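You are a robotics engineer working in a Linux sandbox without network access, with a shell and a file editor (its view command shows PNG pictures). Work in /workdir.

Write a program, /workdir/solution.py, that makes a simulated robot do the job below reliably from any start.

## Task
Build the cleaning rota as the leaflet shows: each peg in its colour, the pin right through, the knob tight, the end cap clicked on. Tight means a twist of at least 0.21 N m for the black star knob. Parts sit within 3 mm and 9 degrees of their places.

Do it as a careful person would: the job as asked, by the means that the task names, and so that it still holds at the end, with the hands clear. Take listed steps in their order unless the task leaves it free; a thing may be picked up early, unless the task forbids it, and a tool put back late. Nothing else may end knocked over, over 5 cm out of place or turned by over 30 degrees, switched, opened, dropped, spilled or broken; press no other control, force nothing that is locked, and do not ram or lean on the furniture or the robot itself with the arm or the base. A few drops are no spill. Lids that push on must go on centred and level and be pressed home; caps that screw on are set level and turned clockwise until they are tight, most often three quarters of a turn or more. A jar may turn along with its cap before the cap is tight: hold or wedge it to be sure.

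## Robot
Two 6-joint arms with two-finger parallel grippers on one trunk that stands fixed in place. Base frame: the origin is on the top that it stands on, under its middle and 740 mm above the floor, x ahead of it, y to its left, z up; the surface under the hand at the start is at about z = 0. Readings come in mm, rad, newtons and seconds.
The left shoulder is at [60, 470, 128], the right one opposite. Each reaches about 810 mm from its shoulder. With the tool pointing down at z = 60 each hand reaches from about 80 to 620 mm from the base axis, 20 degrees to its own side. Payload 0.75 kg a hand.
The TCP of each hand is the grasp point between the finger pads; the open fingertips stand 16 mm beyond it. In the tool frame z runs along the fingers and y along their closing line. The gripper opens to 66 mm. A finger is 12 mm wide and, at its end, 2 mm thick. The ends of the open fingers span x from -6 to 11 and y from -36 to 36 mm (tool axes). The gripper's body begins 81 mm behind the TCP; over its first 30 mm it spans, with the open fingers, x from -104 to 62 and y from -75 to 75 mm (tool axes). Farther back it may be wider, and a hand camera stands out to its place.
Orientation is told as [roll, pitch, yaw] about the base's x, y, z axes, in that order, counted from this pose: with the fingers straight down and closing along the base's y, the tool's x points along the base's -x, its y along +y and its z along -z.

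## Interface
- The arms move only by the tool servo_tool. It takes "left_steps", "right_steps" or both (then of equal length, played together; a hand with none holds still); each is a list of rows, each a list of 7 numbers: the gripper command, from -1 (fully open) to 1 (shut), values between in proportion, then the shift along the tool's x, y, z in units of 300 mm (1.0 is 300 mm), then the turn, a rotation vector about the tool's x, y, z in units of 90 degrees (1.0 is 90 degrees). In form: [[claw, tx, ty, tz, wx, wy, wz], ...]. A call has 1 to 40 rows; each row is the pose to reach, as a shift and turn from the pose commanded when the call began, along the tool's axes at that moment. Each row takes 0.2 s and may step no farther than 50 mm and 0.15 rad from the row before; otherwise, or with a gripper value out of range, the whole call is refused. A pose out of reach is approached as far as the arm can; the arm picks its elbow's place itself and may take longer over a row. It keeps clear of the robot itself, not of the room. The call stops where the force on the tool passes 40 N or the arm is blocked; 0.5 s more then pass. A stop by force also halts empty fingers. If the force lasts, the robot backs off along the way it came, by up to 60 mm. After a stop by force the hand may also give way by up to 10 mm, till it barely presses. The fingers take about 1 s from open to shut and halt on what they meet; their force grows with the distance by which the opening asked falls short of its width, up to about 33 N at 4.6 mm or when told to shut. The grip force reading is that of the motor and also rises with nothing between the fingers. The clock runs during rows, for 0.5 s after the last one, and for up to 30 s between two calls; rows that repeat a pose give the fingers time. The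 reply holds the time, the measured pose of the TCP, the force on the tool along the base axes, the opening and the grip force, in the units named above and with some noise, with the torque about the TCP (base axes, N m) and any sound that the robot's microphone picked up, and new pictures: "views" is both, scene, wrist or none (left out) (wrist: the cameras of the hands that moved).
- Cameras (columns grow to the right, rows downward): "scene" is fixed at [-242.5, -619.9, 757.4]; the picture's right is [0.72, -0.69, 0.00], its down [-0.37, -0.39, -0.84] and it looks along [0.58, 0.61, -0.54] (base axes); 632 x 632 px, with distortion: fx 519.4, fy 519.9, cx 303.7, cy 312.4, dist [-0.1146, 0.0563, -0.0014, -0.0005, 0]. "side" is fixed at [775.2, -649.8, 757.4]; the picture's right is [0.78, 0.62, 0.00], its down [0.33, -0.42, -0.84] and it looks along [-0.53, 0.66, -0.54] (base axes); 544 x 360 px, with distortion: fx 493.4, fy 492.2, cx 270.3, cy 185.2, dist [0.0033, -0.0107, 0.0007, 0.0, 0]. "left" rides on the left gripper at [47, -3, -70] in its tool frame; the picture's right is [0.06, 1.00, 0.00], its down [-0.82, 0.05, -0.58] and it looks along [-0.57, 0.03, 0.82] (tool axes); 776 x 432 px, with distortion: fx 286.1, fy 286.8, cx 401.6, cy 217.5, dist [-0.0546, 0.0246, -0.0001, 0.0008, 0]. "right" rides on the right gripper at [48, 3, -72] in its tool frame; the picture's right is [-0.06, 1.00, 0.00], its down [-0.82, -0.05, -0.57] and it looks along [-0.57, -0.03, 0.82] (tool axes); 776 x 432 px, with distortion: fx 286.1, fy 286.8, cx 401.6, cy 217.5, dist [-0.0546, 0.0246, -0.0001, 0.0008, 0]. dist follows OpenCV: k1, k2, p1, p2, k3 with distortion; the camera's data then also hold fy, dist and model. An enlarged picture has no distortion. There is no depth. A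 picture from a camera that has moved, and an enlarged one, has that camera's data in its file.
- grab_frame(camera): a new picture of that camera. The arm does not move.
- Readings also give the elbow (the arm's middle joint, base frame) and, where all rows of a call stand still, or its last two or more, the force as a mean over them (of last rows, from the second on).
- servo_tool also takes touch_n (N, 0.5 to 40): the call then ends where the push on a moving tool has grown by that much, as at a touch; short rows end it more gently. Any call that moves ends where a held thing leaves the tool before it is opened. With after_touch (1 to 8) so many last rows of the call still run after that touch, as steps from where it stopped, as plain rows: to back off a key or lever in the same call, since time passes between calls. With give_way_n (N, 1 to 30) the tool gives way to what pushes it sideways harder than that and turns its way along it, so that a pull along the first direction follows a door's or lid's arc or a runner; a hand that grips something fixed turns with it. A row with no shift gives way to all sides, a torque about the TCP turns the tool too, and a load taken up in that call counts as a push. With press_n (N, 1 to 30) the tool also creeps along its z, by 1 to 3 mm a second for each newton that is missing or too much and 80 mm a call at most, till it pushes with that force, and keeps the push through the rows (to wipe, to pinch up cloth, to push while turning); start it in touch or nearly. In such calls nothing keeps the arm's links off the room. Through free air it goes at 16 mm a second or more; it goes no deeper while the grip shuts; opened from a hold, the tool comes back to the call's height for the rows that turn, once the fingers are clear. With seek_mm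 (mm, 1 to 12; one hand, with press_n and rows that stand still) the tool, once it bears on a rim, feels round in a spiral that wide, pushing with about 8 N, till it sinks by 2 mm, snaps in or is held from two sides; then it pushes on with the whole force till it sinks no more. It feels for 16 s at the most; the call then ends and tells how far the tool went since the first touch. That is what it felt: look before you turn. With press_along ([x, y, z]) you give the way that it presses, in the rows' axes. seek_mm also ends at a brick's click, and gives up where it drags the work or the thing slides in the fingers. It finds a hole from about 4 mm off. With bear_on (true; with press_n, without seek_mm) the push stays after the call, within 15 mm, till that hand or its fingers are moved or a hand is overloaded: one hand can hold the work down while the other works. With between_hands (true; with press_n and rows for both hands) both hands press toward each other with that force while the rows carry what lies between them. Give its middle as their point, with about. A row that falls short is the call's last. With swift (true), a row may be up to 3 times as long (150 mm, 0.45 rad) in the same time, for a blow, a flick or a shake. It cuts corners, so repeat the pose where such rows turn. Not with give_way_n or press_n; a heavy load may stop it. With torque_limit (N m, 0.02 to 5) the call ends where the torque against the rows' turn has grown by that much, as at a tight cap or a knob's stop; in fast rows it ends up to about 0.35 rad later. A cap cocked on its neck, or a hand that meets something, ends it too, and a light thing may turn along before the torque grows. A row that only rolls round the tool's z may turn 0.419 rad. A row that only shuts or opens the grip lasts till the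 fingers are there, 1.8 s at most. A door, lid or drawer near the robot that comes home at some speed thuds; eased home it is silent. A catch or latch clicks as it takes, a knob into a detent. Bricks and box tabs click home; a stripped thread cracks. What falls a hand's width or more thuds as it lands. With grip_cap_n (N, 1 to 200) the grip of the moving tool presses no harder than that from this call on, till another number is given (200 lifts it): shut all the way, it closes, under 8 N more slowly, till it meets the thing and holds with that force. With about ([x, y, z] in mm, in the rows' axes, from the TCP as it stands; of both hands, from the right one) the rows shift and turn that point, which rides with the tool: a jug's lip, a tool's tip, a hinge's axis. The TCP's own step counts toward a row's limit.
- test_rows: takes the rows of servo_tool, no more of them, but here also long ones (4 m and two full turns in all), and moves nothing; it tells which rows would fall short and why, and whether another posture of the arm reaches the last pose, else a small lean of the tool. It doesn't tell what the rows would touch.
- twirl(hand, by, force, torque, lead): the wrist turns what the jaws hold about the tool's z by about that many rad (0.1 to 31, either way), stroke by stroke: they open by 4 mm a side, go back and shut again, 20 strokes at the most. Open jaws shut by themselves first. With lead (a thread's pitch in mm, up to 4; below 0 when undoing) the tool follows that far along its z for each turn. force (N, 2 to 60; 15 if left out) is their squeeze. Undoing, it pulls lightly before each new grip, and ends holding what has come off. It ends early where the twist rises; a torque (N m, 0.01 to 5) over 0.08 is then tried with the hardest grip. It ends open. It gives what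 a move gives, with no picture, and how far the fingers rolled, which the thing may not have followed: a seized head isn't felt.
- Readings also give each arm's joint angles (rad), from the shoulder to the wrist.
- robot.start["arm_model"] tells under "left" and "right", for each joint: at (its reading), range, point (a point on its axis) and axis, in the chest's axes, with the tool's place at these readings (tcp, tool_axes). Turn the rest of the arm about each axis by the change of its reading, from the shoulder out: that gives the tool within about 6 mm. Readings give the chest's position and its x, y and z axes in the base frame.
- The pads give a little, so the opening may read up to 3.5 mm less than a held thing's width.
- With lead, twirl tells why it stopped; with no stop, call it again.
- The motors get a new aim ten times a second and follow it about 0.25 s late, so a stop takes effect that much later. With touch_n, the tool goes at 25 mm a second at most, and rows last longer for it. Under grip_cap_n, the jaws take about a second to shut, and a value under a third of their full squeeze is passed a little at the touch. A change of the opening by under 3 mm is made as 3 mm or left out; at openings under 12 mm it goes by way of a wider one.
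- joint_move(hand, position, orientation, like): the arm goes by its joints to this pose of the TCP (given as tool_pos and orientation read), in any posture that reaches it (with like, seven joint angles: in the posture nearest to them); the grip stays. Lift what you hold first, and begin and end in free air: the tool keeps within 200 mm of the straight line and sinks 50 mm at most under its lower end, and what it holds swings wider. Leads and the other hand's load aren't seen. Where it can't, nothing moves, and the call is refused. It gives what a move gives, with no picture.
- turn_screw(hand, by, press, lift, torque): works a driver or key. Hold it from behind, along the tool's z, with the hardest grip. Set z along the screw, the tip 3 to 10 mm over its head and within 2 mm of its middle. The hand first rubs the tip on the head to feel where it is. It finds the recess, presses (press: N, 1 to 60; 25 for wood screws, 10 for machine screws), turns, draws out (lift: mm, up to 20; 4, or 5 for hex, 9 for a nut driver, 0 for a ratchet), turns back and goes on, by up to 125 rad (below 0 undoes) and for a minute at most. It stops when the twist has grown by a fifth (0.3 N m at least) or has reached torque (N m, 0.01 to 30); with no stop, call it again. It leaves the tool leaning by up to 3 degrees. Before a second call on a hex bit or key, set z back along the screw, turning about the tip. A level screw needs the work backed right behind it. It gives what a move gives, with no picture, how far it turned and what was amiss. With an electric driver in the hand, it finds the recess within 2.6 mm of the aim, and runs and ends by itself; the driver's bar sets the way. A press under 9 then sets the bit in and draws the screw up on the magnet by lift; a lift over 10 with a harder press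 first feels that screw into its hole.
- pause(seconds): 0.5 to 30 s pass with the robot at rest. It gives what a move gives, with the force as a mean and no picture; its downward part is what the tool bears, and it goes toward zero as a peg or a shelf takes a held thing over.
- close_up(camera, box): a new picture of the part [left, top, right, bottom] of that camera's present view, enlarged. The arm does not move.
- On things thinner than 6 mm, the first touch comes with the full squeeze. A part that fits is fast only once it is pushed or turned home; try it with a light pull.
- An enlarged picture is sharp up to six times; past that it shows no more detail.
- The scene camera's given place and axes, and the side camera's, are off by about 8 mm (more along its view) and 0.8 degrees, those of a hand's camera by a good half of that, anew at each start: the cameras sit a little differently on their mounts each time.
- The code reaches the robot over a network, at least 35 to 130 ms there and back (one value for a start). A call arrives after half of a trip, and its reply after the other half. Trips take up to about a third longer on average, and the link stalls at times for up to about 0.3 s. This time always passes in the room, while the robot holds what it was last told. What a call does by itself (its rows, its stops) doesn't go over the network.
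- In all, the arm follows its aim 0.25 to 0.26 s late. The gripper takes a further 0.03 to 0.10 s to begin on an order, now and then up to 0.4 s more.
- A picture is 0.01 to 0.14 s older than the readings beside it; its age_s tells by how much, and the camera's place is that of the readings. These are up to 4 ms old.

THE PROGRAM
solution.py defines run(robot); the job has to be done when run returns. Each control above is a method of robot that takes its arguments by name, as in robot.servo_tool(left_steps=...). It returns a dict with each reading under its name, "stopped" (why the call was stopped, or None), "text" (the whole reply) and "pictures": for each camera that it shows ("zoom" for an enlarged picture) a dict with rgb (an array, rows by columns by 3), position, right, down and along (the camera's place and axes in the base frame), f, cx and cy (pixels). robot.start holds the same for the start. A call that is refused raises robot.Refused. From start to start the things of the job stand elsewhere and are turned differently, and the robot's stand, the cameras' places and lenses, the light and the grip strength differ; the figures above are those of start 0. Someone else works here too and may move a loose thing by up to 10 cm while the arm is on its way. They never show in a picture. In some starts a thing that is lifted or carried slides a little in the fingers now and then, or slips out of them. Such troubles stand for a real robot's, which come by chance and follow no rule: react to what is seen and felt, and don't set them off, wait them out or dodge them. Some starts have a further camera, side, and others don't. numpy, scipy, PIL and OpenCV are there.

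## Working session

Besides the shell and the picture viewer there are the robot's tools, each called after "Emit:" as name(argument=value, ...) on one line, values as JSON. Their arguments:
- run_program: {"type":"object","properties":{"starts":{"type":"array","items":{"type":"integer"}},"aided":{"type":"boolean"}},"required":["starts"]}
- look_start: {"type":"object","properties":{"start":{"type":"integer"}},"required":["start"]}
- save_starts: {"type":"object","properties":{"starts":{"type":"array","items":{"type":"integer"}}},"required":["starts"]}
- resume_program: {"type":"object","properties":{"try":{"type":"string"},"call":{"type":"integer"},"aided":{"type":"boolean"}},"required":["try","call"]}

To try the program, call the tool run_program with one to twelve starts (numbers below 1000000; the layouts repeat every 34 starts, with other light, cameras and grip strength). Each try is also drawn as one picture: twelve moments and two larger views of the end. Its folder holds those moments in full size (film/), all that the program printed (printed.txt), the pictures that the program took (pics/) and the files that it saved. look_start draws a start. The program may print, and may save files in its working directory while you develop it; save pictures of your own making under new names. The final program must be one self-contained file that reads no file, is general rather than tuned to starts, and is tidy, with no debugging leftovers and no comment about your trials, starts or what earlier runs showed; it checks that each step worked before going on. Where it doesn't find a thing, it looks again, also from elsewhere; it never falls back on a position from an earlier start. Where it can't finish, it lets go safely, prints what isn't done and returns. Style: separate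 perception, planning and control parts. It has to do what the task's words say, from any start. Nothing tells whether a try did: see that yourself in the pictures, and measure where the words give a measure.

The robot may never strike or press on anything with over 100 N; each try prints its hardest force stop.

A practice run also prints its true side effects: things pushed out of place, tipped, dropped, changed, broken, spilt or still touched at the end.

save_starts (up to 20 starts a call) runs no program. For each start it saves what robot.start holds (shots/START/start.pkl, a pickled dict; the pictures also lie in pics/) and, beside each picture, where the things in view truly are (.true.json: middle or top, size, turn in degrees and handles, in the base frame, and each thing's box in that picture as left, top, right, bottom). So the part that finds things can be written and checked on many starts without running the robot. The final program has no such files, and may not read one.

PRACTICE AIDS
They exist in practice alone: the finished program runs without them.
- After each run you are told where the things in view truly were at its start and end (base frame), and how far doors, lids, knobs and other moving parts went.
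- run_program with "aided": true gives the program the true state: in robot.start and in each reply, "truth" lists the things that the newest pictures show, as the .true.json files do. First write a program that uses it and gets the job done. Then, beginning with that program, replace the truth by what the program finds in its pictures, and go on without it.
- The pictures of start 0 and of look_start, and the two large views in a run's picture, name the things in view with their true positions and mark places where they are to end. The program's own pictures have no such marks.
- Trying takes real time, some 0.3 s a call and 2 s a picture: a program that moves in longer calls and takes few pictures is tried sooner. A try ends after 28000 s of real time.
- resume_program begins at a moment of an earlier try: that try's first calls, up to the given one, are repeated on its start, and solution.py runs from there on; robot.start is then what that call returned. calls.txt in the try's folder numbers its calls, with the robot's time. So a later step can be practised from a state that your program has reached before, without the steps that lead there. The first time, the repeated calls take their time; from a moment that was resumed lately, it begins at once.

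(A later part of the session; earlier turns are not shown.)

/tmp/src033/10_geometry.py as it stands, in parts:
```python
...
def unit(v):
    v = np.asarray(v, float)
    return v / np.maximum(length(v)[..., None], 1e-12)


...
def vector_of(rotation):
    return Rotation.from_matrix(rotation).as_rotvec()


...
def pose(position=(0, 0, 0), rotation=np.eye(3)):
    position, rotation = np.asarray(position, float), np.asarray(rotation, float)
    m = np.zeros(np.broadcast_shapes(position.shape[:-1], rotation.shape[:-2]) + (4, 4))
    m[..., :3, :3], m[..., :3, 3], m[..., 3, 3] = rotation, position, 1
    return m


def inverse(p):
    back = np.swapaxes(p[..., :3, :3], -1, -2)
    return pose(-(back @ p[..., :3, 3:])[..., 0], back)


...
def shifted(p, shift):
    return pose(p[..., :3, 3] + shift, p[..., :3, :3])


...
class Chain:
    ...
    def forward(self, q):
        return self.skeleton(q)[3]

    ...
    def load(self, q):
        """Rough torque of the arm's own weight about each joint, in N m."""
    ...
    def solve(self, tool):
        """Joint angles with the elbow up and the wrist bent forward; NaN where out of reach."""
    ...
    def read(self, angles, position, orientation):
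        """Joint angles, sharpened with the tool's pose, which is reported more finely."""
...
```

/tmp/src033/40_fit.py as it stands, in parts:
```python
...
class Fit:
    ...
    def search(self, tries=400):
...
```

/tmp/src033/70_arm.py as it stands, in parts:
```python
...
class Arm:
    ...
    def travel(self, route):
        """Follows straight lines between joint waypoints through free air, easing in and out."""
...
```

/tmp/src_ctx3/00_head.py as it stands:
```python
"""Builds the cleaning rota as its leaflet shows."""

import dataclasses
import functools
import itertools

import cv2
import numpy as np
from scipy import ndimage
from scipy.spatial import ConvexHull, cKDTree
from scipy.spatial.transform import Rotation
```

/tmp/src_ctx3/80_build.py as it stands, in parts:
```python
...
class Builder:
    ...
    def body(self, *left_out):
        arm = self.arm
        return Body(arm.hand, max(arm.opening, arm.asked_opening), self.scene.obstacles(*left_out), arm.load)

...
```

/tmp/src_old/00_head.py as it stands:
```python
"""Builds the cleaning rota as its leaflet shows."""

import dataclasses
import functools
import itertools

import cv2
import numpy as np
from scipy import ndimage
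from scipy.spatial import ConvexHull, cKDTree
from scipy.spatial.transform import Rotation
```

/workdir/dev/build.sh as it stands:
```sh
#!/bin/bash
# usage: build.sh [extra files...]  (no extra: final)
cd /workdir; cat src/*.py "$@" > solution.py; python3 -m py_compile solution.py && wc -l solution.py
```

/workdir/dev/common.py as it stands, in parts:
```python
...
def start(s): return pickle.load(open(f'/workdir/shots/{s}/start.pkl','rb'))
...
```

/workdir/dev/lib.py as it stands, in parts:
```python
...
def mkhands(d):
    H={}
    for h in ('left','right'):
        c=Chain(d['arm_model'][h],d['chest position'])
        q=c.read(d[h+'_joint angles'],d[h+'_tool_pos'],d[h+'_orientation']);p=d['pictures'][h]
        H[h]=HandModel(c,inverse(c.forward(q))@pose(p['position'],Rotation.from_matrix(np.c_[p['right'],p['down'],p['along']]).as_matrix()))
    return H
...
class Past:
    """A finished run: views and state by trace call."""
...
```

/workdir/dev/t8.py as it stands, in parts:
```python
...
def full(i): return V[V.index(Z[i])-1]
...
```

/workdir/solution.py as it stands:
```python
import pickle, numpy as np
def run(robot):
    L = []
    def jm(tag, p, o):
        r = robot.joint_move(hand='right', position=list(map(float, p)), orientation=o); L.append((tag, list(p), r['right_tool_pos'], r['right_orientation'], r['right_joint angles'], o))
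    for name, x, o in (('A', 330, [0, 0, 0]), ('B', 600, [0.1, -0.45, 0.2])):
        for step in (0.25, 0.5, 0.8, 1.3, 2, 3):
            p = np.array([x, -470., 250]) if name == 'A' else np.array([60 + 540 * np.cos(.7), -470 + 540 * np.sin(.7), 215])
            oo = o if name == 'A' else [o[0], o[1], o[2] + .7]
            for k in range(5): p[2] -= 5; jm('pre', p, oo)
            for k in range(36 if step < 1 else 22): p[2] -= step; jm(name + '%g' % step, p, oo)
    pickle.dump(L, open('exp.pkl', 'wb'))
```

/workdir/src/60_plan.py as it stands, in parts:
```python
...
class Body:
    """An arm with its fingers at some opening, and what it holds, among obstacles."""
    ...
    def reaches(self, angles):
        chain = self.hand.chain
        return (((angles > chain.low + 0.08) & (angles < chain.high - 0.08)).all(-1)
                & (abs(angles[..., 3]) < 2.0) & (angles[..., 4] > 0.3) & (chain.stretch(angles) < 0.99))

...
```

```bash
cd /workdir/dev; python3 t89.py '031*' '030*' | awk '{split($4,a,"t"); if (a[2]>0.8 || $0 ~ /BOOM/ || $1 ~ /start12/) print}' | cut -c1-150; python3 ev.py 031_start12 | cut -c1-200 | head -12
```

```text
030_start12   730 l st0.41 lean54 q3 -1.8 rate[ 3.6  0.7 -5.9  1.1] p0 lat 0.79 max 1.54 rad 0.70 z 0.68 
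031_start12   344 l st0.55 lean27 q3 -0.6 rate[ 2.2  1.3 -2.4 -2.9] p1 lat 0.58 max 0.89 rad 0.74 z 0.64 
030_start12   665 l st0.64 lean27 q3  0.6 rate[ 1.9  1.3  1.5 -2.6] p0 lat 0.41 max 0.67 rad 0.55 z 0.80 
030_start12   309 l st0.66 lean53 q3  0.9 rate[ 2.2  0.6  0.5 -1.7] p0 lat 0.62 max 1.17 rad 0.78 z 1.16 
031_start12   462 l st0.67 lean 1 q3 -0.0 rate[ 1.6  1.4 -0.0 -3.1] p1 lat 0.54 max 0.93 rad 0.85 z 1.14 
030_start12   634 l st0.67 lean 1 q3 -0.0 rate[ 1.6  1.4 -0.0 -3.1] p0 lat 0.24 max 0.45 rad 0.39 z 1.01 
030_start12   509 l st0.70 lean16 q3  0.1 rate[ 1.6  1.4  0.4 -2.9] p0 lat 0.35 max 0.47 rad 0.36 z 0.90 
031_start12   373 l st0.72 lean 1 q3 -0.0 rate[ 1.5  1.4 -0.0 -2.9] p1 lat 0.45 max 0.70 rad 0.58 z 0.68 
031_start12   313 l st0.77 lean28 q3 -0.6 rate[ 1.5  1.2 -0.9 -2.3] p1 lat 0.32 max 0.50 rad 0.49 z 0.80 
031_start12   432 l st0.77 lean28 q3  0.5 rate[ 1.5  1.2  0.8 -2.3] p1 lat 0.59 max 0.83 rad 0.83 z 0.68 
031_start12   402 l st0.79 lean 1 q3 -0.0 rate[ 1.3  1.5 -0.0 -2.8] p1 lat 0.51 max 1.03 rad 0.43 z 1.29 
030_start12   696 l st0.80 lean 1 q3 -0.0 rate[ 1.3  1.5 -0.0 -2.8] p0 lat 0.47 max 0.81 rad 0.38 z 1.03 
030_start12   565 l st0.82 lean44 q3 -0.6 rate[ 1.6  0.8  0.1 -2.0] p0 lat 0.48 max 0.81 rad 0.16 z 0.56 
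030_start12   600 l st0.82 lean 2 q3  0.0 rate[ 1.2  1.5  0.0 -2.7] p0 lat 0.50 max 0.76 rad 0.63 z 1.21 
031_start17   414 l st0.82 lean56 q3 -0.5 rate[ 1.7  0.6  0.4 -2.0] p1 lat 0.38 max 0.59 rad 0.43 z 0.81 
030_start2    431 l st0.83 lean 4 q3  0.0 rate[ 1.2  1.5  0.0 -2.7] p0 lat 0.46 max 0.92 rad 0.54 z 1.02 
031_start17   271 l st0.85 lean47 q3 -0.1 rate[ 1.5  0.8  0.1 -2.3] p1 lat 0.49 max 0.89 rad 0.87 z 1.31 
031_start12   247 l st0.86 lean54 q3 -0.8 rate[ 1.6  0.6  0.2 -1.6] p1 lat 0.56 max 1.09 rad 0.91 z 1.27 
030_start2    224 l st0.88 lean52 q3 -0.7 rate[ 1.5  0.7  0.2 -1.6] p0 lat 0.56 max 0.79 rad 0.64 z 0.73 
030_start27   477 r st0.89 lean16 q3 -0.0 rate[ 1.0  1.7 -0.0 -2.6] p0 lat 0.39 max 0.57 rad 0.48 z 1.21 
031_start27   198 r st0.90 lean44 q3  0.7 rate[ 1.3  1.0  1.7 -1.8] p1 lat 0.73 max 1.00 rad 0.75 z 1.25 
031_start2    219 l st0.90 lean53 q3 -0.7 rate[ 1.5  0.7  0.3 -1.6] p4 lat 0.42 max 0.67 rad 0.44 z 1.22 
030_start27   237 r st0.90 lean16 q3 -0.1 rate[ 0.9  1.7 -0.1 -2.6] p0 lat 0.63 max 0.90 rad 0.63 z 1.31 
031_start27   405 r st0.91 lean14 q3  0.1 rate[ 0.9  1.7  0.1 -2.6] p1 lat 0.49 max 0.86 rad 0.52 z 2.39 
030_start2    258 r st0.91 lean16 q3  0.1 rate[ 0.9  1.8  0.2 -2.7] p0 lat 0.63 max 1.08 rad 0.94 z 1.05 
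031_start2    545 r st0.91 lean55 q3  1.0 rate[ 1.5  0.7  0.4 -1.2] p1 lat 0.40 max 0.64 rad 0.58 z 0.93 
030_start27   203 r st0.91 lean44 q3  0.7 rate[ 1.3  1.0  1.5 -1.7] p0 lat 0.50 max 0.88 rad 0.88 z 1.17 
031_start27   230 r st0.92 lean15 q3 -0.1 rate[ 0.8  1.8 -0.1 -2.7] p1 lat 0.48 max 1.03 rad 0.67 z 1.53 
031_start2    289 r st0.92 lean14 q3  0.0 rate[ 0.8  1.9  0.0 -2.7] p1 lat 0.38 max 0.81 rad 0.55 z 1.55 
031_start12   280 r st0.93 lean27 q3 -0.1 rate[ 0.9  1.6 -0.1 -2.6] p1 lat 0.57 max 0.89 rad 0.66 z 1.68 
030_start2    301 r st0.94 lean29 q3  0.2 rate[ 0.8  1.9  0.4 -2.6] p0 lat 0.65 max 0.99 rad 0.68 z 1.78 
030_start2    478 r st0.95 lean15 q3 -0.0 rate[ 0.6  2.3 -0.0 -2.9] p0 lat 0.68 max 1.11 rad 0.76 z 2.40 
031_start2    318 r st0.95 lean28 q3  0.2 rate[ 0.7  2.1  0.3 -2.7] p3 lat 0.71 max 1.11 rad 0.99 z 2.97 
031_start2    575 r st0.95 lean14 q3  0.0 rate[ 0.5  2.4  0.0 -2.9] p6 lat 0.78 max 1.30 rad 0.66 z 3.08 
030_start27   269 r st0.97 lean15 q3 -0.0 rate[ 0.2  2.9 -0.0 -3.1] p0 lat 0.35 max 0.51 rad 0.34 z 1.64 
030_start4    284 r st0.97 lean13 q3  0.1 rate[ 0.1  3.1  0.1 -3.2] p0 lat 0.38 max 0.57 rad 0.51 z 1.86 
031_start27   260 r st0.97 lean14 q3 -0.0 rate[ 0.2  3.0 -0.0 -3.2] p2 lat 0.79 max 1.27 rad 0.81 z 2.46 
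031_start4    293 r st0.97 lean13 q3  0.1 rate[ 0.1  3.2  0.0 -3.2] p2 lat 0.52 max 0.70 rad 0.64 z 1.68 
== 031_start12
52 spacer R0> | 73 spacer L0 | 109 disc L0 | 146 pointer L15 | 180 pin R53 | 225 white R87> | 247 white L53 | 280 green R-28 | 313 red L-28 | 344 blue L-28 | 373 black L0 | 402 yellow L0
   424 [l z70 w20] disc(1) 1 0 0 -2 0; red(1) 29 -58 -9 -4 75; white(1) 2 -22 7 -156 89
   425 [l z68 w20] red(1) -19 -85 -22 155 14; blue(1) -105 28 -34 -134 83; white(1) -6 -6 0 -4 0
   426 [l z66 w20] red(1) -9 -3 0 -1 0; blue(1) -45 55 -2 19 -2
   427 [l z66 w20] blue(1) -16 19 0 0 0
432 orange L-28 | 462 purple L0
501 SETBACK purple peg not everything has stayed in its place
562 white L-0
   569 [l z58 w30] disc(1) 0 -1 0 -2 0; orange(1) -1 -1 6 -70 2; yellow(1) 24 17 7 -35 89; green(1) -2 6 8 52 24; black(1) -37 210 -28 -52 94
   570 [l z57 w0] orange(1) -1 1 -6 -10 -3; yellow(1) -22 2 0 -17 0; green(1) 0 -5 -10 43 -25; purple(1) -13 -17 7 104 89; black(1) 98 192 -3 -9 -8
571 SETBACK white peg the fingers missed it
```

```bash
cd /workdir/dev; sed -n '/^676 /,/^688 /p;/^999 /,/^1010 /p' ../runs/033_start10/trace.txt | cut -c1-150;  sed -n '/^577 /,/^589 /p' ../runs/033_start13/trace.txt | cut -c1-150; cat fits.py
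```

```text
676   track board  #269 s0.76 v1.18 [0.0 -0.1 0.6 0 0 0]
676   track spacer  #270 s0.00 v0.00 [0.0 0 0 0 0 0]
676   track disc  #271 s0.69 v1.90 [0 -0.1 0 0 0 0]
676   track pointer  #272 s0.84 v2.02 [0.0 0 0.4 0.1 -1.0 0.1]
676   track pin  #273 s0.65 v1.69 [-0.1 0.5 0.2 0.5 0.1 0]
676   track black peg  #274 s0.57 v1.71 [0.3 -0.2 -0.2 -0.4 -0.4 -0.4]
676   hole red peg #275 s0.73 v6.70
676   hole green peg #276 s0.67 v5.00
676   hole blue peg #277 s0.69 v6.00
676   hole white peg #278 s0.83 v6.90
676 found red 0.51 ora 0.86 yel 0.76 gre 0.74 blu 0.50 pur 0.78 whi 0.65 col 0.73 kno 0.76 cap 0.87 pla 0.90
676 WHITE PEG left 53.0 1.7  t1063 cpu112
680   track white peg  #279 s0.63 v0.83 [-0.2 0.4 0.1 0 0 0]
686   shut 0.0 [13.5 1.9 12.7] [0.0 -0.6 -15.6]
687 SETBACK white peg the fingers missed it
738 SURVEY 24
746   track board  #280 s0.80 v1.13 [0.1 0 0.1 0 0 0]
746   track spacer  #281 s0.00 v0.00 [0.0 0 0 0 0 0]
746   track disc  #282 s0.75 v2.00 [0 0 0 0.1 0 0]
746   track pointer  #283 s0.86 v2.00 [-0.1 0.1 0 0.4 0.1 0.1]
746   track pin  #284 s0.66 v1.69 [-0.2 0 -0.1 -0.1 0.1 -0.5]
746   track black peg  #285 s0.55 v1.72 [0.3 -0.1 0 0 -0.6 0.2]
746   hole red peg #286 s0.74 v6.83
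746   hole green peg #287 s0.71 v5.00
746   hole blue peg #288 s0.67 v6.00
746   hole white peg #289 s0.79 v7.00
746 found red 0.50 ora 0.85 yel 0.76 gre 0.77 blu 0.54 pur 0.79 whi 0.62 col 0.70 kno 0.73 cap 0.88 pla 0.90
746 RED PEG left 70.0 5.8 relay t1228 cpu133
748   track red peg  #290 s0.79 v0.86 [-0.4 -0.1 0 0 0 0.4]
754   shut 19.4 [1.6 -3.6 1.2] [-1.4 0.2 -2.0]
756   held #291 s0.81 v0.62 [-0.4 0 0.4 -0.4 0.5 -1.0] or #292 s0.82 v0.62 [-0.5 0 0.6 -0.4 0.5 -1.0]
759   held #293 s0.84 v0.62 [-0.1 0 0.3 0 -0.1 0.1] or #294 s0.84 v0.62 [-0.2 0 0.5 0 -0.2 0]
766   track red peg  #295 s0.85 v0.86 [-0.3 1.9 -0.1 0 0 0.8]
766 RED PEG left 53.0 1.4  t1272 cpu135
768   track red peg  #296 s0.85 v0.83 [0.0 0.1 0 0 0 0.2]
773   shut 19.4 [-0.4 0.3 0.6] [-0.6 -0.5 -0.1]
775   held #297 s0.83 v0.40 [-0.4 -0.2 0.2 0.1 0.4 0.2] or #298 s0.73 v0.48 [-1.9 -0.2 3.8 0.1 -5.5 0.2]
778   held #299 s0.75 v0.40 [0.2 -0.2 -0.5 0.2 -0.4 0.3] or #300 s0.77 v0.39 [0.5 -0.2 -1.0 0.1 -0.3 0.2]
778   track board  #301 s0.81 v0.26 [0 0.2 -0.1 -0.1 0 0]
778   track disc  #302 s0.80 v0.41 [0.1 0.1 -0.2 0 0 0]
779   down 28 0.83 -1.00 3.08 0.8
780   down 25 0.19 -0.30 1.57 2.8
781   down 22 -0.54 -0.71 0.43 2.6
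783   held #303 s0.79 v0.39 [-0.1 0 0 0.1 0.1 0] or #304 s0.79 v0.39 [-0.1 0 0.1 0 0.1 0]
783    zoom #305 s0.80 v0.82 [0.1 0.1 -0.1 -0.3 -0.1 -0.4]
783   track board  #306 s0.82 v0.25 [-0.3 0.1 0.1 0 0 0]
783   track disc  #307 s0.79 v0.41 [0.0 -0.1 -0.1 0 0 0]
783    zoom #308 s0.79 v0.48 [0.1 -0.1 -0.1 0 0.1 0]
784   down 19.5 -0.17 0.13 -0.34 3.1
785   down 17.8 -0.15 -0.24 -0.45 3.4
786   down 15 -0.13 -0.03 0.36 2.9
787   down 13 -0.27 -0.11 -0.50 4.1
788   down 10.5 -0.43 -0.14 -0.20 4.5
789   down 8.6 -0.73 0.31 0.37 3.4
790   down 6.6 -0.43 -0.16 -0.47 2.8
791   down 4.7 -0.43 -0.21 0.09 3.3
792   down 2.7 -0.42 -0.41 -0.18 4.0
793   down 0.8 -0.05 -0.38 0.51 2.7
796   track disc  #309 s0.81 v0.50 [0.2 0 -0.2 0 0 -0.9]
796   track red peg  #310 s0.56 v0.59 [0 -0.3 0.2 0 0.3 -0.1]
796 BLUE PEG left 53.0 3.7  t1310 cpu143
800   track blue peg  #311 s0.73 v0.83 [0.4 0.6 0 0 0 -0.6]
805   shut 19.4 [-0.4 0.3 -0.1] [-0.2 -0.2 0.5]
807   held #312 s0.79 v0.41 [0.1 -0.1 0.3 -0.1 0.3 -0.1] or #313 s0.78 v0.41 [0.1 -0.1 0.4 -0.1 0.3 -0.1]
811   held #314 s0.81 v0.41 [0.3 0 -0.4 -0.1 -0.1 -0.1] or #315 s0.79 v0.41 [0.5 0 -0.8 0 0 0]
811   track board  #316 s0.83 v0.27 [-0.5 -0.1 -0.4 0.1 0 0]
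811   track disc  #317 s0.84 v0.45 [0.8 0.4 0.2 -0.1 0.2 0.4]
812   down 28 0.39 -0.47 0.11 3.8
813   down 25 0.37 0.13 0.01 3.7
814   down 22 -0.79 -0.49 -0.21 4.2
816   held #318 s0.78 v0.41 [0.1 0 -0.2 0 0.1 0] or #319 s0.78 v0.41 [0.1 0 -0.3 0 0 0]
816    zoom #320 s0.78 v0.85 [-0.1 0 0.3 0.2 -0.1 0]
816   track board  #321 s0.84 v0.24 [0.0 -0.1 0.3 0 0 0]
816   track disc  #322 s0.83 v0.45 [0.1 0 0 0 0 0]
816    zoom #323 s0.84 v0.51 [0.1 0 0 0 0 0]
817   down 19.5 -0.07 0.39 0.18 3.7
818   down 17.8 0.47 -0.07 -0.31 4.7
819   down 15 0.38 0.32 -0.94 4.1
820   down 13 -0.21 0.48 -0.52 4.6
821   down 10.5 0.43 0.27 -0.67 4.4
822   down 8.6 -0.19 0.31 -0.40 3.6
823   down 6.6 0.16 0.01 -0.23 3.4
824   down 4.7 -0.08 0.14 -0.87 5.1
825   down 2.7 0.04 0.51 -0.44 4.1
826   down 0.8 0.25 0.28 -0.57 3.5
829   track disc  #324 s0.84 v0.52 [0.1 -0.1 -0.2 0 0 0.1]
829   track blue peg  #325 s0.60 v0.59 [0.2 0.2 0.3 0.8 0.2 -0.2]
829 YELLOW PEG left 0.0 0.3  t1364 cpu145
832   track yellow peg  #326 s0.85 v0.72 [-0.3 -0.2 0 0 0 0]
837   shut 19.4 [-0.1 -0.6 -0.3] [-0.9 -0.1 0.2]
839   held #327 s0.80 v0.41 [0.2 -0.1 0 0.2 0.2 0] or #328 s0.80 v0.41 [0.2 -0.1 -0.1 0.2 0.1 -0.1]
841   held #329 s0.50 v0.41 [0.1 -0.1 0 0 0.1 0] or #330 s0.50 v0.41 [0.2 -0.1 -0.1 0 0.1 0]
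841   track board  #331 s0.78 v0.20 [0.9 -0.3 0.2 0 0 0]
841   track disc  #332 s0.77 v0.35 [-0.2 0.1 0.1 0 -0.2 0]
842   down 28 0.40 -0.83 1.22 3.0
843   down 25 -0.08 -0.20 0.20 3.3
844   down 22 -1.12 -0.72 -0.45 4.0
846   held #333 s0.52 v0.41 [0 0 0 0 0 0] or #334 s0.53 v0.41 [0 0 0.1 0 0 0]
846    zoom #335 s0.59 v0.84 [-0.1 0 0 0.2 -0.2 0]
846   track board  #336 s0.79 v0.19 [-0.1 0.1 0.2 0 0 0]
846   track disc  #337 s0.77 v0.34 [0.0 0 0 0 0 0]
846    zoom #338 s0.79 v0.42 [0.0 0 0 0 0 0]
847   down 19.5 -0.78 -0.71 -0.88 4.4
848   down 17.8 -0.95 -0.25 -0.27 3.9
849   down 16.9 -0.44 -0.69 -0.28 3.6
850   down 16.3 -0.44 -0.53 -0.53 2.6
853   held #339 s0.50 v0.41 [0.1 -0.1 -0.1 -0.1 0.2 0] or #340 s0.50 v0.41 [0.1 -0.1 -0.2 0 0.2 0]
853   track board  #341 s0.80 v0.20 [0.0 0.2 -0.1 0 0 0]
853   track disc  #342 s0.79 v0.34 [-0.1 0 0 0 0 0]
854   down 28 0.19 0.24 -0.34 3.5
855   down 25 -0.26 -1.47 0.24 4.5
856   down 22 0.26 0.10 1.11 3.1
858   held #343 s0.54 v0.41 [0.0 0 0 0 0 0] or #344 s0.54 v0.41 [0.1 0 -0.1 0 0 0]
858    zoom #345 s0.59 v0.84 [-0.1 0.1 0.2 0 -0.2 0]
858   track board  #346 s0.78 v0.18 [0.1 -0.1 0 0 0 0]
858   track disc  #347 s0.78 v0.34 [0 0 0 0 0 0]
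858    zoom #348 s0.79 v0.41 [0 0 0 0 0 0]
859   down 19.5 -0.24 0.68 -0.31 2.9
860   down 17.8 -0.10 0.42 -0.13 3.7
861   down 15 0.17 0.06 -0.10 3.6
862   down 13 0.01 0.26 -0.12 4.2
863   down 10.5 0.29 0.01 -0.22 4.1
864   down 8.6 0.13 0.24 -0.34 3.5
865   down 6.6 0.39 -0.38 -0.17 3.7
866   down 4.7 -0.02 -0.11 0.03 3.3
867   down 2.7 -0.21 0.20 0.04 4.0
868   down 0.8 -0.06 0.00 -0.55 4.4
871   track disc  #349 s0.77 v0.40 [0.1 -0.1 -0.1 0 0 0]
871   track yellow peg  #350 s0.57 v0.60 [-0.3 0.2 0.3 0.3 0.2 0]
871 ORANGE PEG left -28.0 1.0  t1412 cpu148
873   track orange peg  #351 s0.68 v0.58 [-0.1 0 0 0 0 0]
878   shut 19.4 [-0.3 0.5 -0.5] [0.0 -0.3 -0.1]
880   held #352 s0.74 v0.61 [-0.2 -0.1 -0.1 0.1 -0.2 0] or #353 s0.74 v0.61 [-0.2 -0.1 -0.2 0.1 -0.2 0]
883   held #354 s0.79 v0.60 [0.0 0.1 0.1 -0.2 0.2 0.1] or #355 s0.79 v0.60 [0 0.1 0.1 -0.2 0.2 0.1]
883   track board  #356 s0.64 v0.08 [0.1 -0.1 -0.2 0 0 0]
883   track disc  #357 s0.77 v0.29 [-0.1 0 0.3 0 0 0]
884   down 28 2.21 -2.13 3.15 -1.2
885   down 25 1.08 -2.52 1.71 2.5
886   down 22 0.41 -1.80 1.30 2.3
888   held #358 s0.76 v0.60 [-0.1 0 0.2 0.2 -0.1 -0.1] or #359 s0.76 v0.60 [-0.2 0 0.2 0.2 -0.1 -0.1]
888    zoom #360 s0.79 v1.25 [0.2 0 -0.4 -0.1 -0.1 -0.2]
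888   track board  #361 s0.65 v0.06 [-0.2 -0.2 0.1 0 0 0.1]
888   track disc  #362 s0.69 v0.19 [0 0.2 -0.1 0 0 -0.1]
888    zoom #363 s0.72 v0.29 [0.0 0.2 -0.1 0 0 -0.1]
889   down 19.5 0.21 -0.78 -0.11 3.9
890   down 17.8 -0.34 -0.46 -0.20 3.5
891   down 15 -0.26 -0.34 -0.53 3.7
892   down 13 -0.45 -0.06 0.09 4.1
893   down 10.5 -0.50 0.03 -0.20 3.8
894   down 8.6 -0.37 -0.34 -0.57 4.0
895   down 6.6 -0.45 -0.01 -0.21 4.1
896   down 4.7 -0.60 0.22 -0.93 3.3
897   down 2.7 -0.05 -0.41 -0.66 4.1
898   down 0.8 -0.23 -0.33 -0.02 3.8
901   track disc  #364 s0.78 v0.36 [0.0 0.1 -0.3 0 0.1 0.1]
901   track orange peg  #365 s0.58 v0.58 [-0.7 0 0.1 0 0.6 -0.1]
901 PURPLE PEG left -15.0 0.4  t1446 cpu149
904   track purple peg  #366 s0.82 v0.77 [0 0 0 0 0 0]
909   shut 19.4 [-2.4 -0.3 -1.2] [0.2 -2.0 1.9]
911   held #367 s0.82 v0.51 [0 -0.2 0.2 -0.1 -0.1 0] or #368 s0.82 v0.51 [-0.1 -0.2 0.2 -0.1 -0.1 0]
913   held #369 s0.80 v0.51 [0.0 0 -0.1 0 0 0] or #370 s0.80 v0.50 [0.0 0 -0.1 0 -0.1 0]
913   track board  #371 s0.82 v0.28 [-0.5 0.1 -0.1 0 0 -0.1]
913   track disc  #372 s0.83 v0.36 [0.1 -0.4 0.1 0.2 0.1 0.1]
914   down 28 -0.48 -0.55 -0.21 3.7
915   down 25 -0.25 -0.53 0.12 4.1
916   down 22 0.90 0.22 -0.18 4.1
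918   held #373 s0.76 v0.50 [0.1 0 -0.3 -0.1 0.1 0.1] or #374 s0.76 v0.50 [0.2 0 -0.4 -0.1 0 0]
918    zoom #375 s0.81 v1.07 [0.1 0 0 0 0 0.1]
918   track board  #376 s0.84 v0.27 [0.0 0.1 0.2 0 0 0]
918   track disc  #377 s0.83 v0.30 [0.0 0 -0.1 0 0 0]
918    zoom #378 s0.84 v0.39 [0.0 0 -0.1 0 0 0]
919   down 19.5 0.57 0.13 0.27 4.5
920   down 17.8 0.15 0.53 0.05 4.4
921   down 15 0.22 0.23 0.39 3.9
922   down 13 0.51 -0.07 0.05 4.2
923   down 10.5 -0.19 0.28 -0.14 4.5
924   down 8.6 -0.14 0.19 -0.42 4.5
925   down 6.6 0.05 0.19 -0.01 4.5
926   down 4.7 -0.10 0.16 -0.14 3.7
927   down 2.7 0.26 -0.19 -0.42 4.9
928   down 0.8 -0.16 0.00 -0.07 4.2
931   track disc  #379 s0.83 v0.47 [0 0 -0.1 0 0 0]
931   track purple peg  #380 s0.69 v0.58 [0.4 0 0.1 -0.4 -0.5 0.3]
932 GREEN PEG right -87.0 2.7 relay t1144 cpu153
935   track green peg  #381 s0.83 v0.75 [0.2 0.8 -0.2 0 0 0.3]
940   shut 19.4 [0.4 0.4 -0.3] [-0.2 -0.4 0.4]
942   held #382 s0.83 v0.59 [0 -0.1 0.7 0 0 -0.1] or #383 s0.83 v0.59 [-0.1 -0.1 0.8 0 -0.1 -0.1]
945   held #384 s0.86 v0.59 [0 0.1 0.1 0 -0.2 -0.1] or #385 s0.86 v0.59 [0 0.1 0.1 0 -0.2 -0.1]
952   track green peg  #386 s0.85 v0.81 [-2.2 4.5 -0.2 0 0 0]
954 GREEN PEG left 53.0 1.4  t1488 cpu155
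957   track green peg  #387 s0.79 v0.83 [-0.4 -0.3 0 0 0 -0.1]
962   shut 19.4 [-0.4 0.2 -0.6] [-0.3 -0.7 0.8]
964   held #388 s0.81 v0.38 [-0.3 -0.1 0.1 -0.1 0.3 -0.2] or #389 s0.82 v0.39 [-0.4 -0.1 0.4 -0.1 0.2 -0.2]
967   held #390 s0.77 v0.38 [0.3 0 -0.5 -0.1 -0.2 0] or #391 s0.78 v0.38 [0.6 0 -1.0 0 -0.2 0]
967   track board  #392 s0.78 v0.26 [0.3 0 -0.3 0 0 -0.1]
967   track disc  #393 s0.77 v0.40 [-0.1 0.1 0.2 0 -0.1 -0.1]
968   down 28 0.50 1.12 -0.08 0.4
969   down 25 0.44 0.25 1.41 3.0
970   down 22 0.25 -0.07 0.77 2.7
972   held #394 s0.83 v0.38 [0.2 0 -0.2 0 0.1 0] or #395 s0.83 v0.38 [0.3 0 -0.4 0 0.1 -0.1]
972    zoom #396 s0.80 v0.79 [-0.3 0 0.6 0.2 -0.1 -0.2]
972   track board  #397 s0.75 v0.24 [0.2 0 0 0 0 0]
972   track disc  #398 s0.78 v0.39 [0.0 0 0.1 0 -0.1 0]
972    zoom #399 s0.80 v0.45 [0.0 0 0.1 -0.1 -0.1 0]
973   down 19.5 0.55 -1.06 2.64 2.6
974   down 17.8 0.62 -1.13 0.94 2.3
975   down 16.9 0.52 -0.97 0.87 3.1
976   down 16.3 0.52 -0.98 0.43 2.8
979   held #400 s0.79 v0.38 [0.2 0 -0.4 0 0 0] or #401 s0.79 v0.38 [0.4 0 -0.7 0 0 0]
979   track board  #402 s0.75 v0.26 [0 0 0 0 0 0]
979   track disc  #403 s0.78 v0.39 [0 0 -0.1 0 0.1 0]
980   down 28 0.29 0.31 -0.83 3.3
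981   down 25 -0.02 -0.22 0.56 3.8
982   down 22 0.25 0.01 -0.01 4.2
984   held #404 s0.81 v0.38 [0.1 0 -0.2 0 0.2 0] or #405 s0.81 v0.38 [0.2 0 -0.4 0 0.2 0]
984    zoom #406 s0.80 v0.79 [-0.3 0 0.5 0.1 -0.1 -0.3]
984   track board  #407 s0.76 v0.25 [-0.1 -0.1 0.1 0 0 0]
984   track disc  #408 s0.78 v0.39 [0 0 0 0 0 0]
984    zoom #409 s0.80 v0.45 [0 0 0 0 -0.1 0]
985   down 19.5 0.13 -0.64 0.14 4.1
986   down 17.8 0.13 -0.62 0.25 3.9
987   down 16.9 0.13 -0.61 0.63 3.0
988   down 16.3 0.01 -0.54 0.71 4.5
989   down 15 0.18 -0.60 0.36 3.0
990   down 13 -0.11 -0.18 0.14 3.0
991   down 10.5 -0.16 0.04 -0.03 3.7
992   down 8.6 -0.08 -0.14 -0.51 3.3
993   down 6.6 -0.29 0.07 -0.38 3.2
994   down 4.7 0.08 -0.48 0.40 3.4
995   down 2.7 -0.01 -0.23 -0.12 3.1
996   down 0.8 0.11 -0.14 0.45 4.5
999   track disc  #410 s0.80 v0.44 [0.1 0.2 -0.3 0 0 -0.2]
999   track disc  #410 s0.80 v0.44 [0.1 0.2 -0.3 0 0 -0.2]
999   track green peg  #411 s0.62 v0.58 [0.1 0 0.7 -0.1 0 -0.1]
999   track green peg  #411 s0.62 v0.58 [0.1 0 0.7 -0.1 0 -0.1]
999 WHITE PEG left -45.0 1.8  t1576 cpu159
999 WHITE PEG left -45.0 1.8  t1576 cpu159
1001   track white peg  #412 s0.77 v0.90 [-0.5 0.4 0.1 0 0 0]
1001   track white peg  #412 s0.77 v0.90 [-0.5 0.4 0.1 0 0 0]
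1007   shut 0.0 [-20.0 -0.1 19.7] [-0.4 0.5 -27.8]
1007   shut 0.0 [-20.0 -0.1 19.7] [-0.4 0.5 -27.8]
1008 SETBACK white peg the fingers missed it
1008 SETBACK white peg the fingers missed it
1009 SETBACK board row 1 steps farther than a row can; nothing moved
1009 SETBACK board row 1 steps farther than a row can; nothing moved
1010 END cpu 160 mem 614
1010 END cpu 160 mem 614
577   track disc  #209 s0.82 v0.55 [-0.2 0 0.1 -0.1 0 -0.1]
577   track red peg  #210 s0.53 v0.59 [-0.2 0 -0.1 0.8 0.4 0.2]
577 BLUE PEG left 105.0 3.6 relay t986 cpu92
581   track blue peg  #211 s0.79 v0.90 [-0.3 -0.4 0 0 0 0.1]
587   shut 0.0 [-11.2 12.4 69.9] [1.8 9.6 -71.8]
588 SETBACK blue peg the fingers missed it
588 SETBACK board row 1 steps farther than a row can; nothing moved
588 SETBACK board row 1 steps farther than a row can; nothing moved
588 SETBACK board row 1 steps farther than a row can; nothing moved
588 END cpu 94 mem 449
import sys;from common import *
ims=[]
for a in sys.argv[1:]:
    if 'start' in a: F={f[0]:f for f in pickle.load(open(f'/workdir/runs/{a}/fits.pkl','rb'))};continue
    r=list(map(int,a.split('-')));ims+=[cv2.imdecode(F[k][1],1) for k in range(r[0],r[-1]+1) if k in F]
sheet(ims,min(6,len(ims)),'/tmp/a.png')
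```

```bash
cd /workdir/dev; cat > t90.py <<'E'
from lib import *
np.set_printoptions(precision=2,suppress=True,linewidth=200)
for a in sys.argv[1:]:
    run,n0,n1=a.split(':');P=Past(run)
    for n in range(int(n0),int(n1)+1):
        name,kw,r,_=P.L[n]
        if name=='close_up': continue
        h=kw.get('hand') or [k for k in kw if k.endswith('steps')][0][:-6]
        c=P.H[h].chain;q=c.read(r[h+'_joint angles'],r[h+'_tool_pos'],r[h+'_orientation'])
        ex=' / '.join(l for l in r['text'].split('\n') if not l.startswith(('left_', 'right_', 'chest', 't:', 'left joints')))[:260]
        print(n,np.rint(r[h+'_tool_pos']),q,ex)
    print(c.low,c.high)
E
python3 t90.py 033_start10:681:685 033_start10:1002:1006 033_start13:580:584
```

```text
681 [246. 430.  45.] [-0.91 -0.24  2.7   0.8   1.03 -2.38] stops so far: 1
682 [247. 430.  40.] [-0.91 -0.22  2.71  0.81  1.01 -2.4 ] left hand out of reach, approached as far as the arm can: row 3 (row 3: the arm would meet the robot's body; short by 4.0 mm and 0.0 rad) / stops so far: 1
683 [247. 430.  40.] [-0.91 -0.22  2.71  0.81  1.01 -2.4 ] left hand out of reach, approached as far as the arm can: row 1 (row 1: the arm would meet the robot's body; short by 3.0 mm and 0.0 rad) / stops so far: 1
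684 [247. 431.  40.] [-0.91 -0.22  2.71  0.81  1.01 -2.4 ] left hand out of reach, approached as far as the arm can: row 1 (row 1: the arm would meet the robot's body; short by 4.0 mm and 0.0 rad) / stops so far: 1
685 [247. 431.  40.] [-0.91 -0.22  2.71  0.81  1.01 -2.4 ] left hand out of reach, approached as far as the arm can: row 1 (row 1: the arm would meet the robot's body; short by 4.0 mm and 0.0 rad) / stops so far: 1
[-3.05 -1.82  0.03 -3.05 -1.83 -3.05] [3.05 1.22 3.11 3.05 2.2  3.05]
1002 [246. 424.  50.] [-1.04 -0.15  2.69  0.85  1.14  0.59] left hand out of reach, approached as far as the arm can: row 3 (row 3: the arm would meet the robot's body; short by 6.0 mm and 0.0 rad) / stops so far: 1
1003 [246. 424.  50.] [-1.04 -0.14  2.69  0.85  1.14  0.59] left hand out of reach, approached as far as the arm can: row 1 (row 1: the arm would meet the robot's body; short by 3.0 mm and 0.0 rad) / stops so far: 1
1004 [246. 424.  50.] [-1.04 -0.14  2.69  0.85  1.14  0.59] left hand out of reach, approached as far as the arm can: row 1 (row 1: the arm would meet the robot's body; short by 4.0 mm and 0.0 rad) / stops so far: 1
1005 [246. 424.  49.] [-1.04 -0.15  2.69  0.86  1.14  0.59] left hand out of reach, approached as far as the arm can: row 1 (row 1: the arm would meet the robot's body; short by 3.0 mm and 0.0 rad) / stops so far: 1
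1006 [246. 424.  49.] [-1.04 -0.15  2.69  0.86  1.14  0.59] left hand out of reach, approached as far as the arm can: row 1 (row 1: the arm would meet the robot's body; short by 4.0 mm and 0.0 rad) / stops so far: 1
[-3.05 -1.82  0.03 -3.05 -1.83 -3.05] [3.05 1.22 3.11 3.05 2.2  3.05]
580 [ 14. 341.  95.] [-1.87 -0.35  2.45 -0.03  1.43  0.64] 
581 [ 15. 341.  95.] [-1.87 -0.35  2.45 -0.03  1.43  0.64] 
582 [ 14. 341.  92.] [-1.87 -0.35  2.45 -0.03  1.42  0.65] left hand out of reach, approached as far as the arm can: row 1 (row 1: the arm would meet the robot's body; short by 4.0 mm and 0.0 rad)
583 [ 14. 341.  92.] [-1.87 -0.35  2.46 -0.03  1.42  0.65] left hand out of reach, approached as far as the arm can: row 1 (row 1: the arm would meet the robot's body; short by 4.0 mm and 0.0 rad)
584 [ 14. 341.  92.] [-1.87 -0.35  2.46 -0.03  1.42  0.65] left hand out of reach, approached as far as the arm can: row 1 (row 1: the arm would meet the robot's body; short by 4.0 mm and 0.0 rad)
[-3.05 -1.82  0.03 -3.05 -1.83 -3.05] [3.05 1.22 3.11 3.05 2.2  3.05]
```

```bash
cd /workdir/dev; cat > t91.py <<'E'
import pickle,glob,sys,re
for pat in sys.argv[1:]:
  for f in sorted(glob.glob('/workdir/runs/%s/log.pkl'%pat)):
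    L=pickle.load(open(f,'rb'));o=[]
    for n,(name,kw,r,_) in enumerate(L):
        t=r.get('text','')
        if 'out of reach' in t: o.append('%d:%s'%(n,re.search(r'can: (.*)',t).group(1)[:110]))
        if r.get('stopped') and 'torque' not in r['stopped']: o.append('%d:STOP %s'%(n,r['stopped'][:200]))
    if o: print(f.split('/')[3],len(o),*o[:2])
E
python3 t91.py '030*' '031*' '033*'; python3 t90.py 033_start10:10:15; ls x*.py; cat ../src/00_head.py
```

```text
030_start17 2 118:STOP stopped in row 2 (left hand): the force on the tool passed its limit at 42 N (the readings are from after the stop); the commanded pose is now the measured one 691:STOP stopped in row 2 (left hand): the force on the tool passed its limit at 42 N (the readings are from after the stop); the commanded pose is now the measured one
031_start4 1 96:STOP stopped in row 6 (left hand): the held thing left the tool; the commanded pose is now the measured one
033_start10 10 13:STOP stopped in row 13 (right hand): the arm was blocked (hand on the other arm); the commanded pose is now the measured one 682:row 3 (row 3: the arm would meet the robot's body; short by 4.0 mm and 0.0 rad)
033_start13 6 579:row 18 (row 18: the arm would meet the robot's body; short by 12.0 mm and 0.105 rad) 582:row 1 (row 1: the arm would meet the robot's body; short by 4.0 mm and 0.0 rad)
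033_start29 1 97:STOP stopped in row 4 (left hand): the held thing left the tool; the commanded pose is now the measured one
10 [ 343. -188.  255.] [0.66 0.15 1.31 0.26 1.71 1.12] right joints allow a turn about the tool's z of: [1.92, -4.189]
11 [ 266. -175.  257.] [ 1.09  0.13  1.34 -0.24  1.87  0.06] right joints allow a turn about the tool's z of: [2.967, -2.967]
12 [ 266. -176.  257.] [ 1.09  0.13  1.35 -0.24  1.87  0.06] right joints allow a turn about the tool's z of: [2.967, -2.967]
13 [ 305. -143.  253.] [ 0.98  0.22  1.2  -0.11  1.78 -0.72] right joints allow a turn about the tool's z of: [3.665, -2.269] / stops so far: 1 / stopped in row 13 (right hand): the arm was blocked (hand on the other arm); the commanded pose is now the measured one
14 [ 112. -175.  254.] [ 1.4  -0.02  1.53 -0.    1.9   0.01] right joints allow a turn about the tool's z of: [2.967, -2.967] / stops so far: 1
15 [ 111. -175.  254.] [ 1.4  -0.02  1.53  0.    1.9   0.01] right joints allow a turn about the tool's z of: [2.967, -2.967] / stops so far: 1
[-3.05 -1.82  0.03 -3.05 -1.83 -3.05] [3.05 1.22 3.11 3.05 2.2  3.05]
xa.py
xb.py
xc.py
xd.py
xlib.py
"""Builds the cleaning rota as its leaflet shows."""

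import contextlib
import copy  # DEV
import dataclasses
import functools
import itertools

import cv2
import numpy as np
from scipy import ndimage
from scipy.spatial import ConvexHull, cKDTree
from scipy.spatial.transform import Rotation


class Setback(Exception):
    """A step did not go as it should."""
```

```bash
cd /workdir/dev; python3 - <<'E'
from lib import *
P=Past('033_start10')
for n in (0,11,12,13,14):
    r=P.L[n][2];print(n,r['left_tool_pos'],r['left_orientation'],r['left_ft_force'],r['right_ft_force'])
import pickle
for s in range(34):
    d=start(s);print(s,np.rint(d['left_tool_pos']),np.rint(d['right_tool_pos']),end=' | ' if s%3<2 else '\n')
E
tail -5 ../runs/033_start10/printed.txt
```

```text
0 [284.8, 43.8, 257.9] [0.014, 0.009, -0.005] [0.6, 0.8, -0.7] [0.2, 0.3, -0.4]
11 [284.6, 43.9, 259.1] [0.016, 0.007, -0.005] [-1.7, 2.5, -1.5] [5.0, 8.5, 2.6]
12 [284.6, 43.9, 259.0] [0.016, 0.007, -0.005] [-1.6, 3.2, -0.2] [4.9, 8.1, 1.6]
13 [281.6, 51.2, 272.6] [0.005, 0.007, -0.058] [-6.9, 14.0, -9.6] [5.0, 7.8, 3.9]
14 [281.4, 51.4, 273.1] [0.007, 0.007, -0.063] [-7.2, 11.0, -6.7] [2.0, 11.2, 3.9]
0 [343. 411. 329.] [ 301. -470.  325.] | 1 [339. 311. 260.] [289. -20. 258.] | 2 [345.  74. 258.] [ 288. -205.  311.]
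3 [336. 318. 297.] [ 300. -470.  325.] | 4 [348.  60. 258.] [ 303. -181.  308.] | 5 [307. 175. 259.] [341. -92. 258.]
6 [287.  31. 258.] [ 331. -350.  303.] | 7 [345.  73. 259.] [ 361. -273.  261.] | 8 [286. 306. 348.] [ 301. -470.  325.]
9 [339.  96. 258.] [ 296. -193.  294.] | 10 [285.  44. 258.] [ 294. -197.  311.] | 11 [278. 394. 292.] [ 301. -470.  325.]
12 [334. 113. 258.] [ 360. -260.  259.] | 13 [340.  94. 258.] [ 308. -172.  259.] | 14 [274. 316. 351.] [ 301. -471.  325.]
15 [312. 166. 260.] [ 332. -121.  259.] | 16 [287.  26. 258.] [ 302. -289.  343.] | 17 [262. 123. 294.] [348. -64. 258.]
18 [283.  57. 292.] [ 320. -149.  259.] | 19 [336. 109. 259.] [ 306. -175.  260.] | 20 [403. 403. 260.] [ 300. -470.  325.]
21 [357. 435. 303.] [ 301. -470.  325.] | 22 [340.  94. 257.] [ 317. -154.  285.] | 23 [317. 343. 261.] [ 301. -470.  326.]
24 [284. 306. 314.] [ 301. -470.  325.] | 25 [420. 432. 260.] [ 301. -469.  325.] | 26 [331. 122. 259.] [ 320. -148.  259.]
27 [330. 125. 259.] [ 314. -162.  260.] | 28 [341.  91. 258.] [ 257. -133.  300.] | 29 [320. 150. 259.] [339. -98. 258.]
30 [347.  61. 260.] [ 299. -187.  260.] | 31 [288.  23. 258.] [ 371. -363.  261.] | 32 [302. 184. 259.] [ 335. -111.  258.]
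33 [340.  93. 258.] [ 312. -164.  259.] | black peg: it is not in its place, or has jolted others out of theirs
white peg: the fingers missed it
white peg: the fingers missed it
board: row 1 steps farther than a row can; nothing moved
Not done: white peg, collar, knob, cap, plate
```

```bash
cd /workdir/dev; cat > xe.py <<'E'

def run(robot):
    import pickle
    arm = Arm(robot, 'left'); c = arm.chain; body = Body(arm.hand, 30, []); rng = np.random.default_rng(1); out = []
    arm.asked_opening = 30; arm.travel([PARKED])
    while len(out) < 500:
        trunk = len(out) % 5 == 4
        b = np.radians(rng.uniform(0, 90) if trunk else rng.uniform(-100, 70)); z = rng.uniform(14, 45)
        lean = rng.choice([0, rng.uniform(0, 1.05), rng.uniform(0, 1.05)]); az = rng.uniform(0, 7)
        R = rot(2, az) @ rot(1, lean) @ rot(2, rng.uniform(0, 7)) @ TOOL_DOWN
        o = np.zeros(3) if trunk else c.shoulder * [1, 1, 0]
        far = 250 if trunk else 340
        tools = np.array([pose(o + rot(2, b) @ [r, 0, h], R) for r, h in ((far, 200), (far, z), (20, z))])
        if not body.reaches(c.solve(tools[:2])).all(): continue
        st = inverse(c.forward(arm.aim)) @ tools
        rows = np.c_[np.full(3, 1 - 60 / 66), st[:, :3, 3] / 300, vector_of(st[:, :3, :3]) / (np.pi / 2)].tolist()
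        try: r = robot.test_rows(left_steps=rows); r.pop('truth', None)
        except robot.Refused as e: r = {'text': 'REFUSED ' + str(e)}
        out.append((trunk, tools, r))
    pickle.dump(out, open('probe.pkl', 'wb'))
    for _, _, r in out[:4]: print(r['text'][:500])
    print(list(r))
E
bash build.sh dev/xe.py
```

```text
1925 solution.py
```

Emit:
run_program(starts=[0], aided=true)

```text
start 0: the program ran to its end; ended at 33 s after 501 calls; force stops 0; side effects: none; picture: runs/036_start0/film.png
truly, at the start (base frame, mm): rota board middle [328.0, 367.0, 55.0], turned -89.0 degrees; flat spacer middle [160.0, -46.0, 4.0], turned -175.0 degrees; rota disc middle [236.0, 622.0, 14.0], turned -61.0 degrees; red room peg middle [321.0, 72.0, 26.0], turned -90.0 degrees; orange room peg middle [369.0, 118.0, 26.0], turned -90.0 degrees; yellow room peg middle [321.0, 164.0, 26.0], turned -90.0 degrees; green room peg middle [333.0, -40.0, 20.0], turned 119.0 degrees; blue room peg middle [369.0, 72.0, 26.0], turned -90.0 degrees; purple room peg middle [267.0, 210.0, 20.0], turned 39.0 degrees; black room peg middle [320.0, 207.0, 20.0], turned 96.0 degrees; white room peg middle [369.0, 26.0, 26.0], turned -90.0 degrees; red pointer middle [430.0, 675.0, 4.0], turned -118.0 degrees; lock pin middle [415.0, -35.0, 7.0], turned 80.0 degrees; tall collar middle [251.0, 167.0, 10.0], turned -4.0 degrees; title plate middle [430.0, 124.0, 31.0], turned -90.0 degrees; black star knob middle [226.0, 53.0, 8.0], turned 11.0 degrees
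truly, at the end (base frame, mm): rota board middle [328.0, 367.0, 55.0], turned -89.0 degrees; flat spacer middle [160.0, -46.0, 4.0], turned -175.0 degrees; rota disc middle [236.0, 622.0, 14.0], turned -61.0 degrees; red room peg middle [321.0, 72.0, 26.0], turned -90.0 degrees; orange room peg middle [369.0, 118.0, 26.0], turned -90.0 degrees; yellow room peg middle [321.0, 164.0, 26.0], turned -90.0 degrees; green room peg middle [333.0, -40.0, 20.0], turned 119.0 degrees; blue room peg middle [369.0, 72.0, 26.0], turned -90.0 degrees; purple room peg middle [267.0, 210.0, 20.0], turned 39.0 degrees; black room peg middle [320.0, 207.0, 20.0], turned 96.0 degrees; white room peg middle [369.0, 26.0, 26.0], turned -90.0 degrees; red pointer middle [430.0, 675.0, 4.0], turned -118.0 degrees; lock pin middle [415.0, -35.0, 7.0], turned 80.0 degrees; tall collar middle [251.0, 167.0, 10.0], turned -4.0 degrees; title plate middle [430.0, 124.0, 31.0], turned -90.0 degrees; black star knob middle [226.0, 53.0, 8.0], turned 11.0 degrees
left hand would fall short: row 3 (row 3: the arm would meet the robot's body; short by 131.0 mm and 0.0 rad; no clear posture reaches the last pose from here)
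left hand would fall short: row 3 (row 3: the arm would meet the robot's body; short by 130.0 mm and 0.0 rad; no clear posture reaches the last pose from here)
left hand would fall short: row 1, 2, 3 (row 1: joint 6 at its end (1 is at the shoulder); short by 46.0 mm and 0.663 rad; no clear posture reaches the last pose from here)
left hand would fall short: row 3 (row 3: the arm would meet the robot's body; short by 121.0 mm and 0.0 rad; no clear posture reaches the last pose from here)
['stopped', 'text', 'left hand would fall short', 'pictures']
```

```bash
cd /workdir/dev; cat > t92.py <<'E'
from lib import *
import re,collections
out=pickle.load(open('/workdir/runs/036_start0/probe.pkl','rb'));H=mkhands(start(0))['left'];c=H.chain
B=Body(H,30,[]);D=[];why=collections.Counter()
for trunk,tools,r in out:
    m=re.search(r'\(row (\d): ([^;]*); short by ([\d.]+) mm',r['text'])
    why[(trunk,m and m.group(1),m and m.group(2)[:30])]+=1
    if m and m.group(1)=='3' and 'body' in m.group(2):
        T=shifted(tools[2],float(m.group(3))*unit((tools[1]-tools[2])[:3,3]));D.append((trunk,T))
if __name__=='__main__':
  print(why)
  import matplotlib;matplotlib.use('Agg');import matplotlib.pyplot as plt
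E
python3 t92.py 2>&1 | tail -3
```

```text
    import matplotlib;matplotlib.use('Agg');import matplotlib.pyplot as plt
    ^^^^^^^^^^^^^^^^^
ModuleNotFoundError: No module named 'matplotlib'
```

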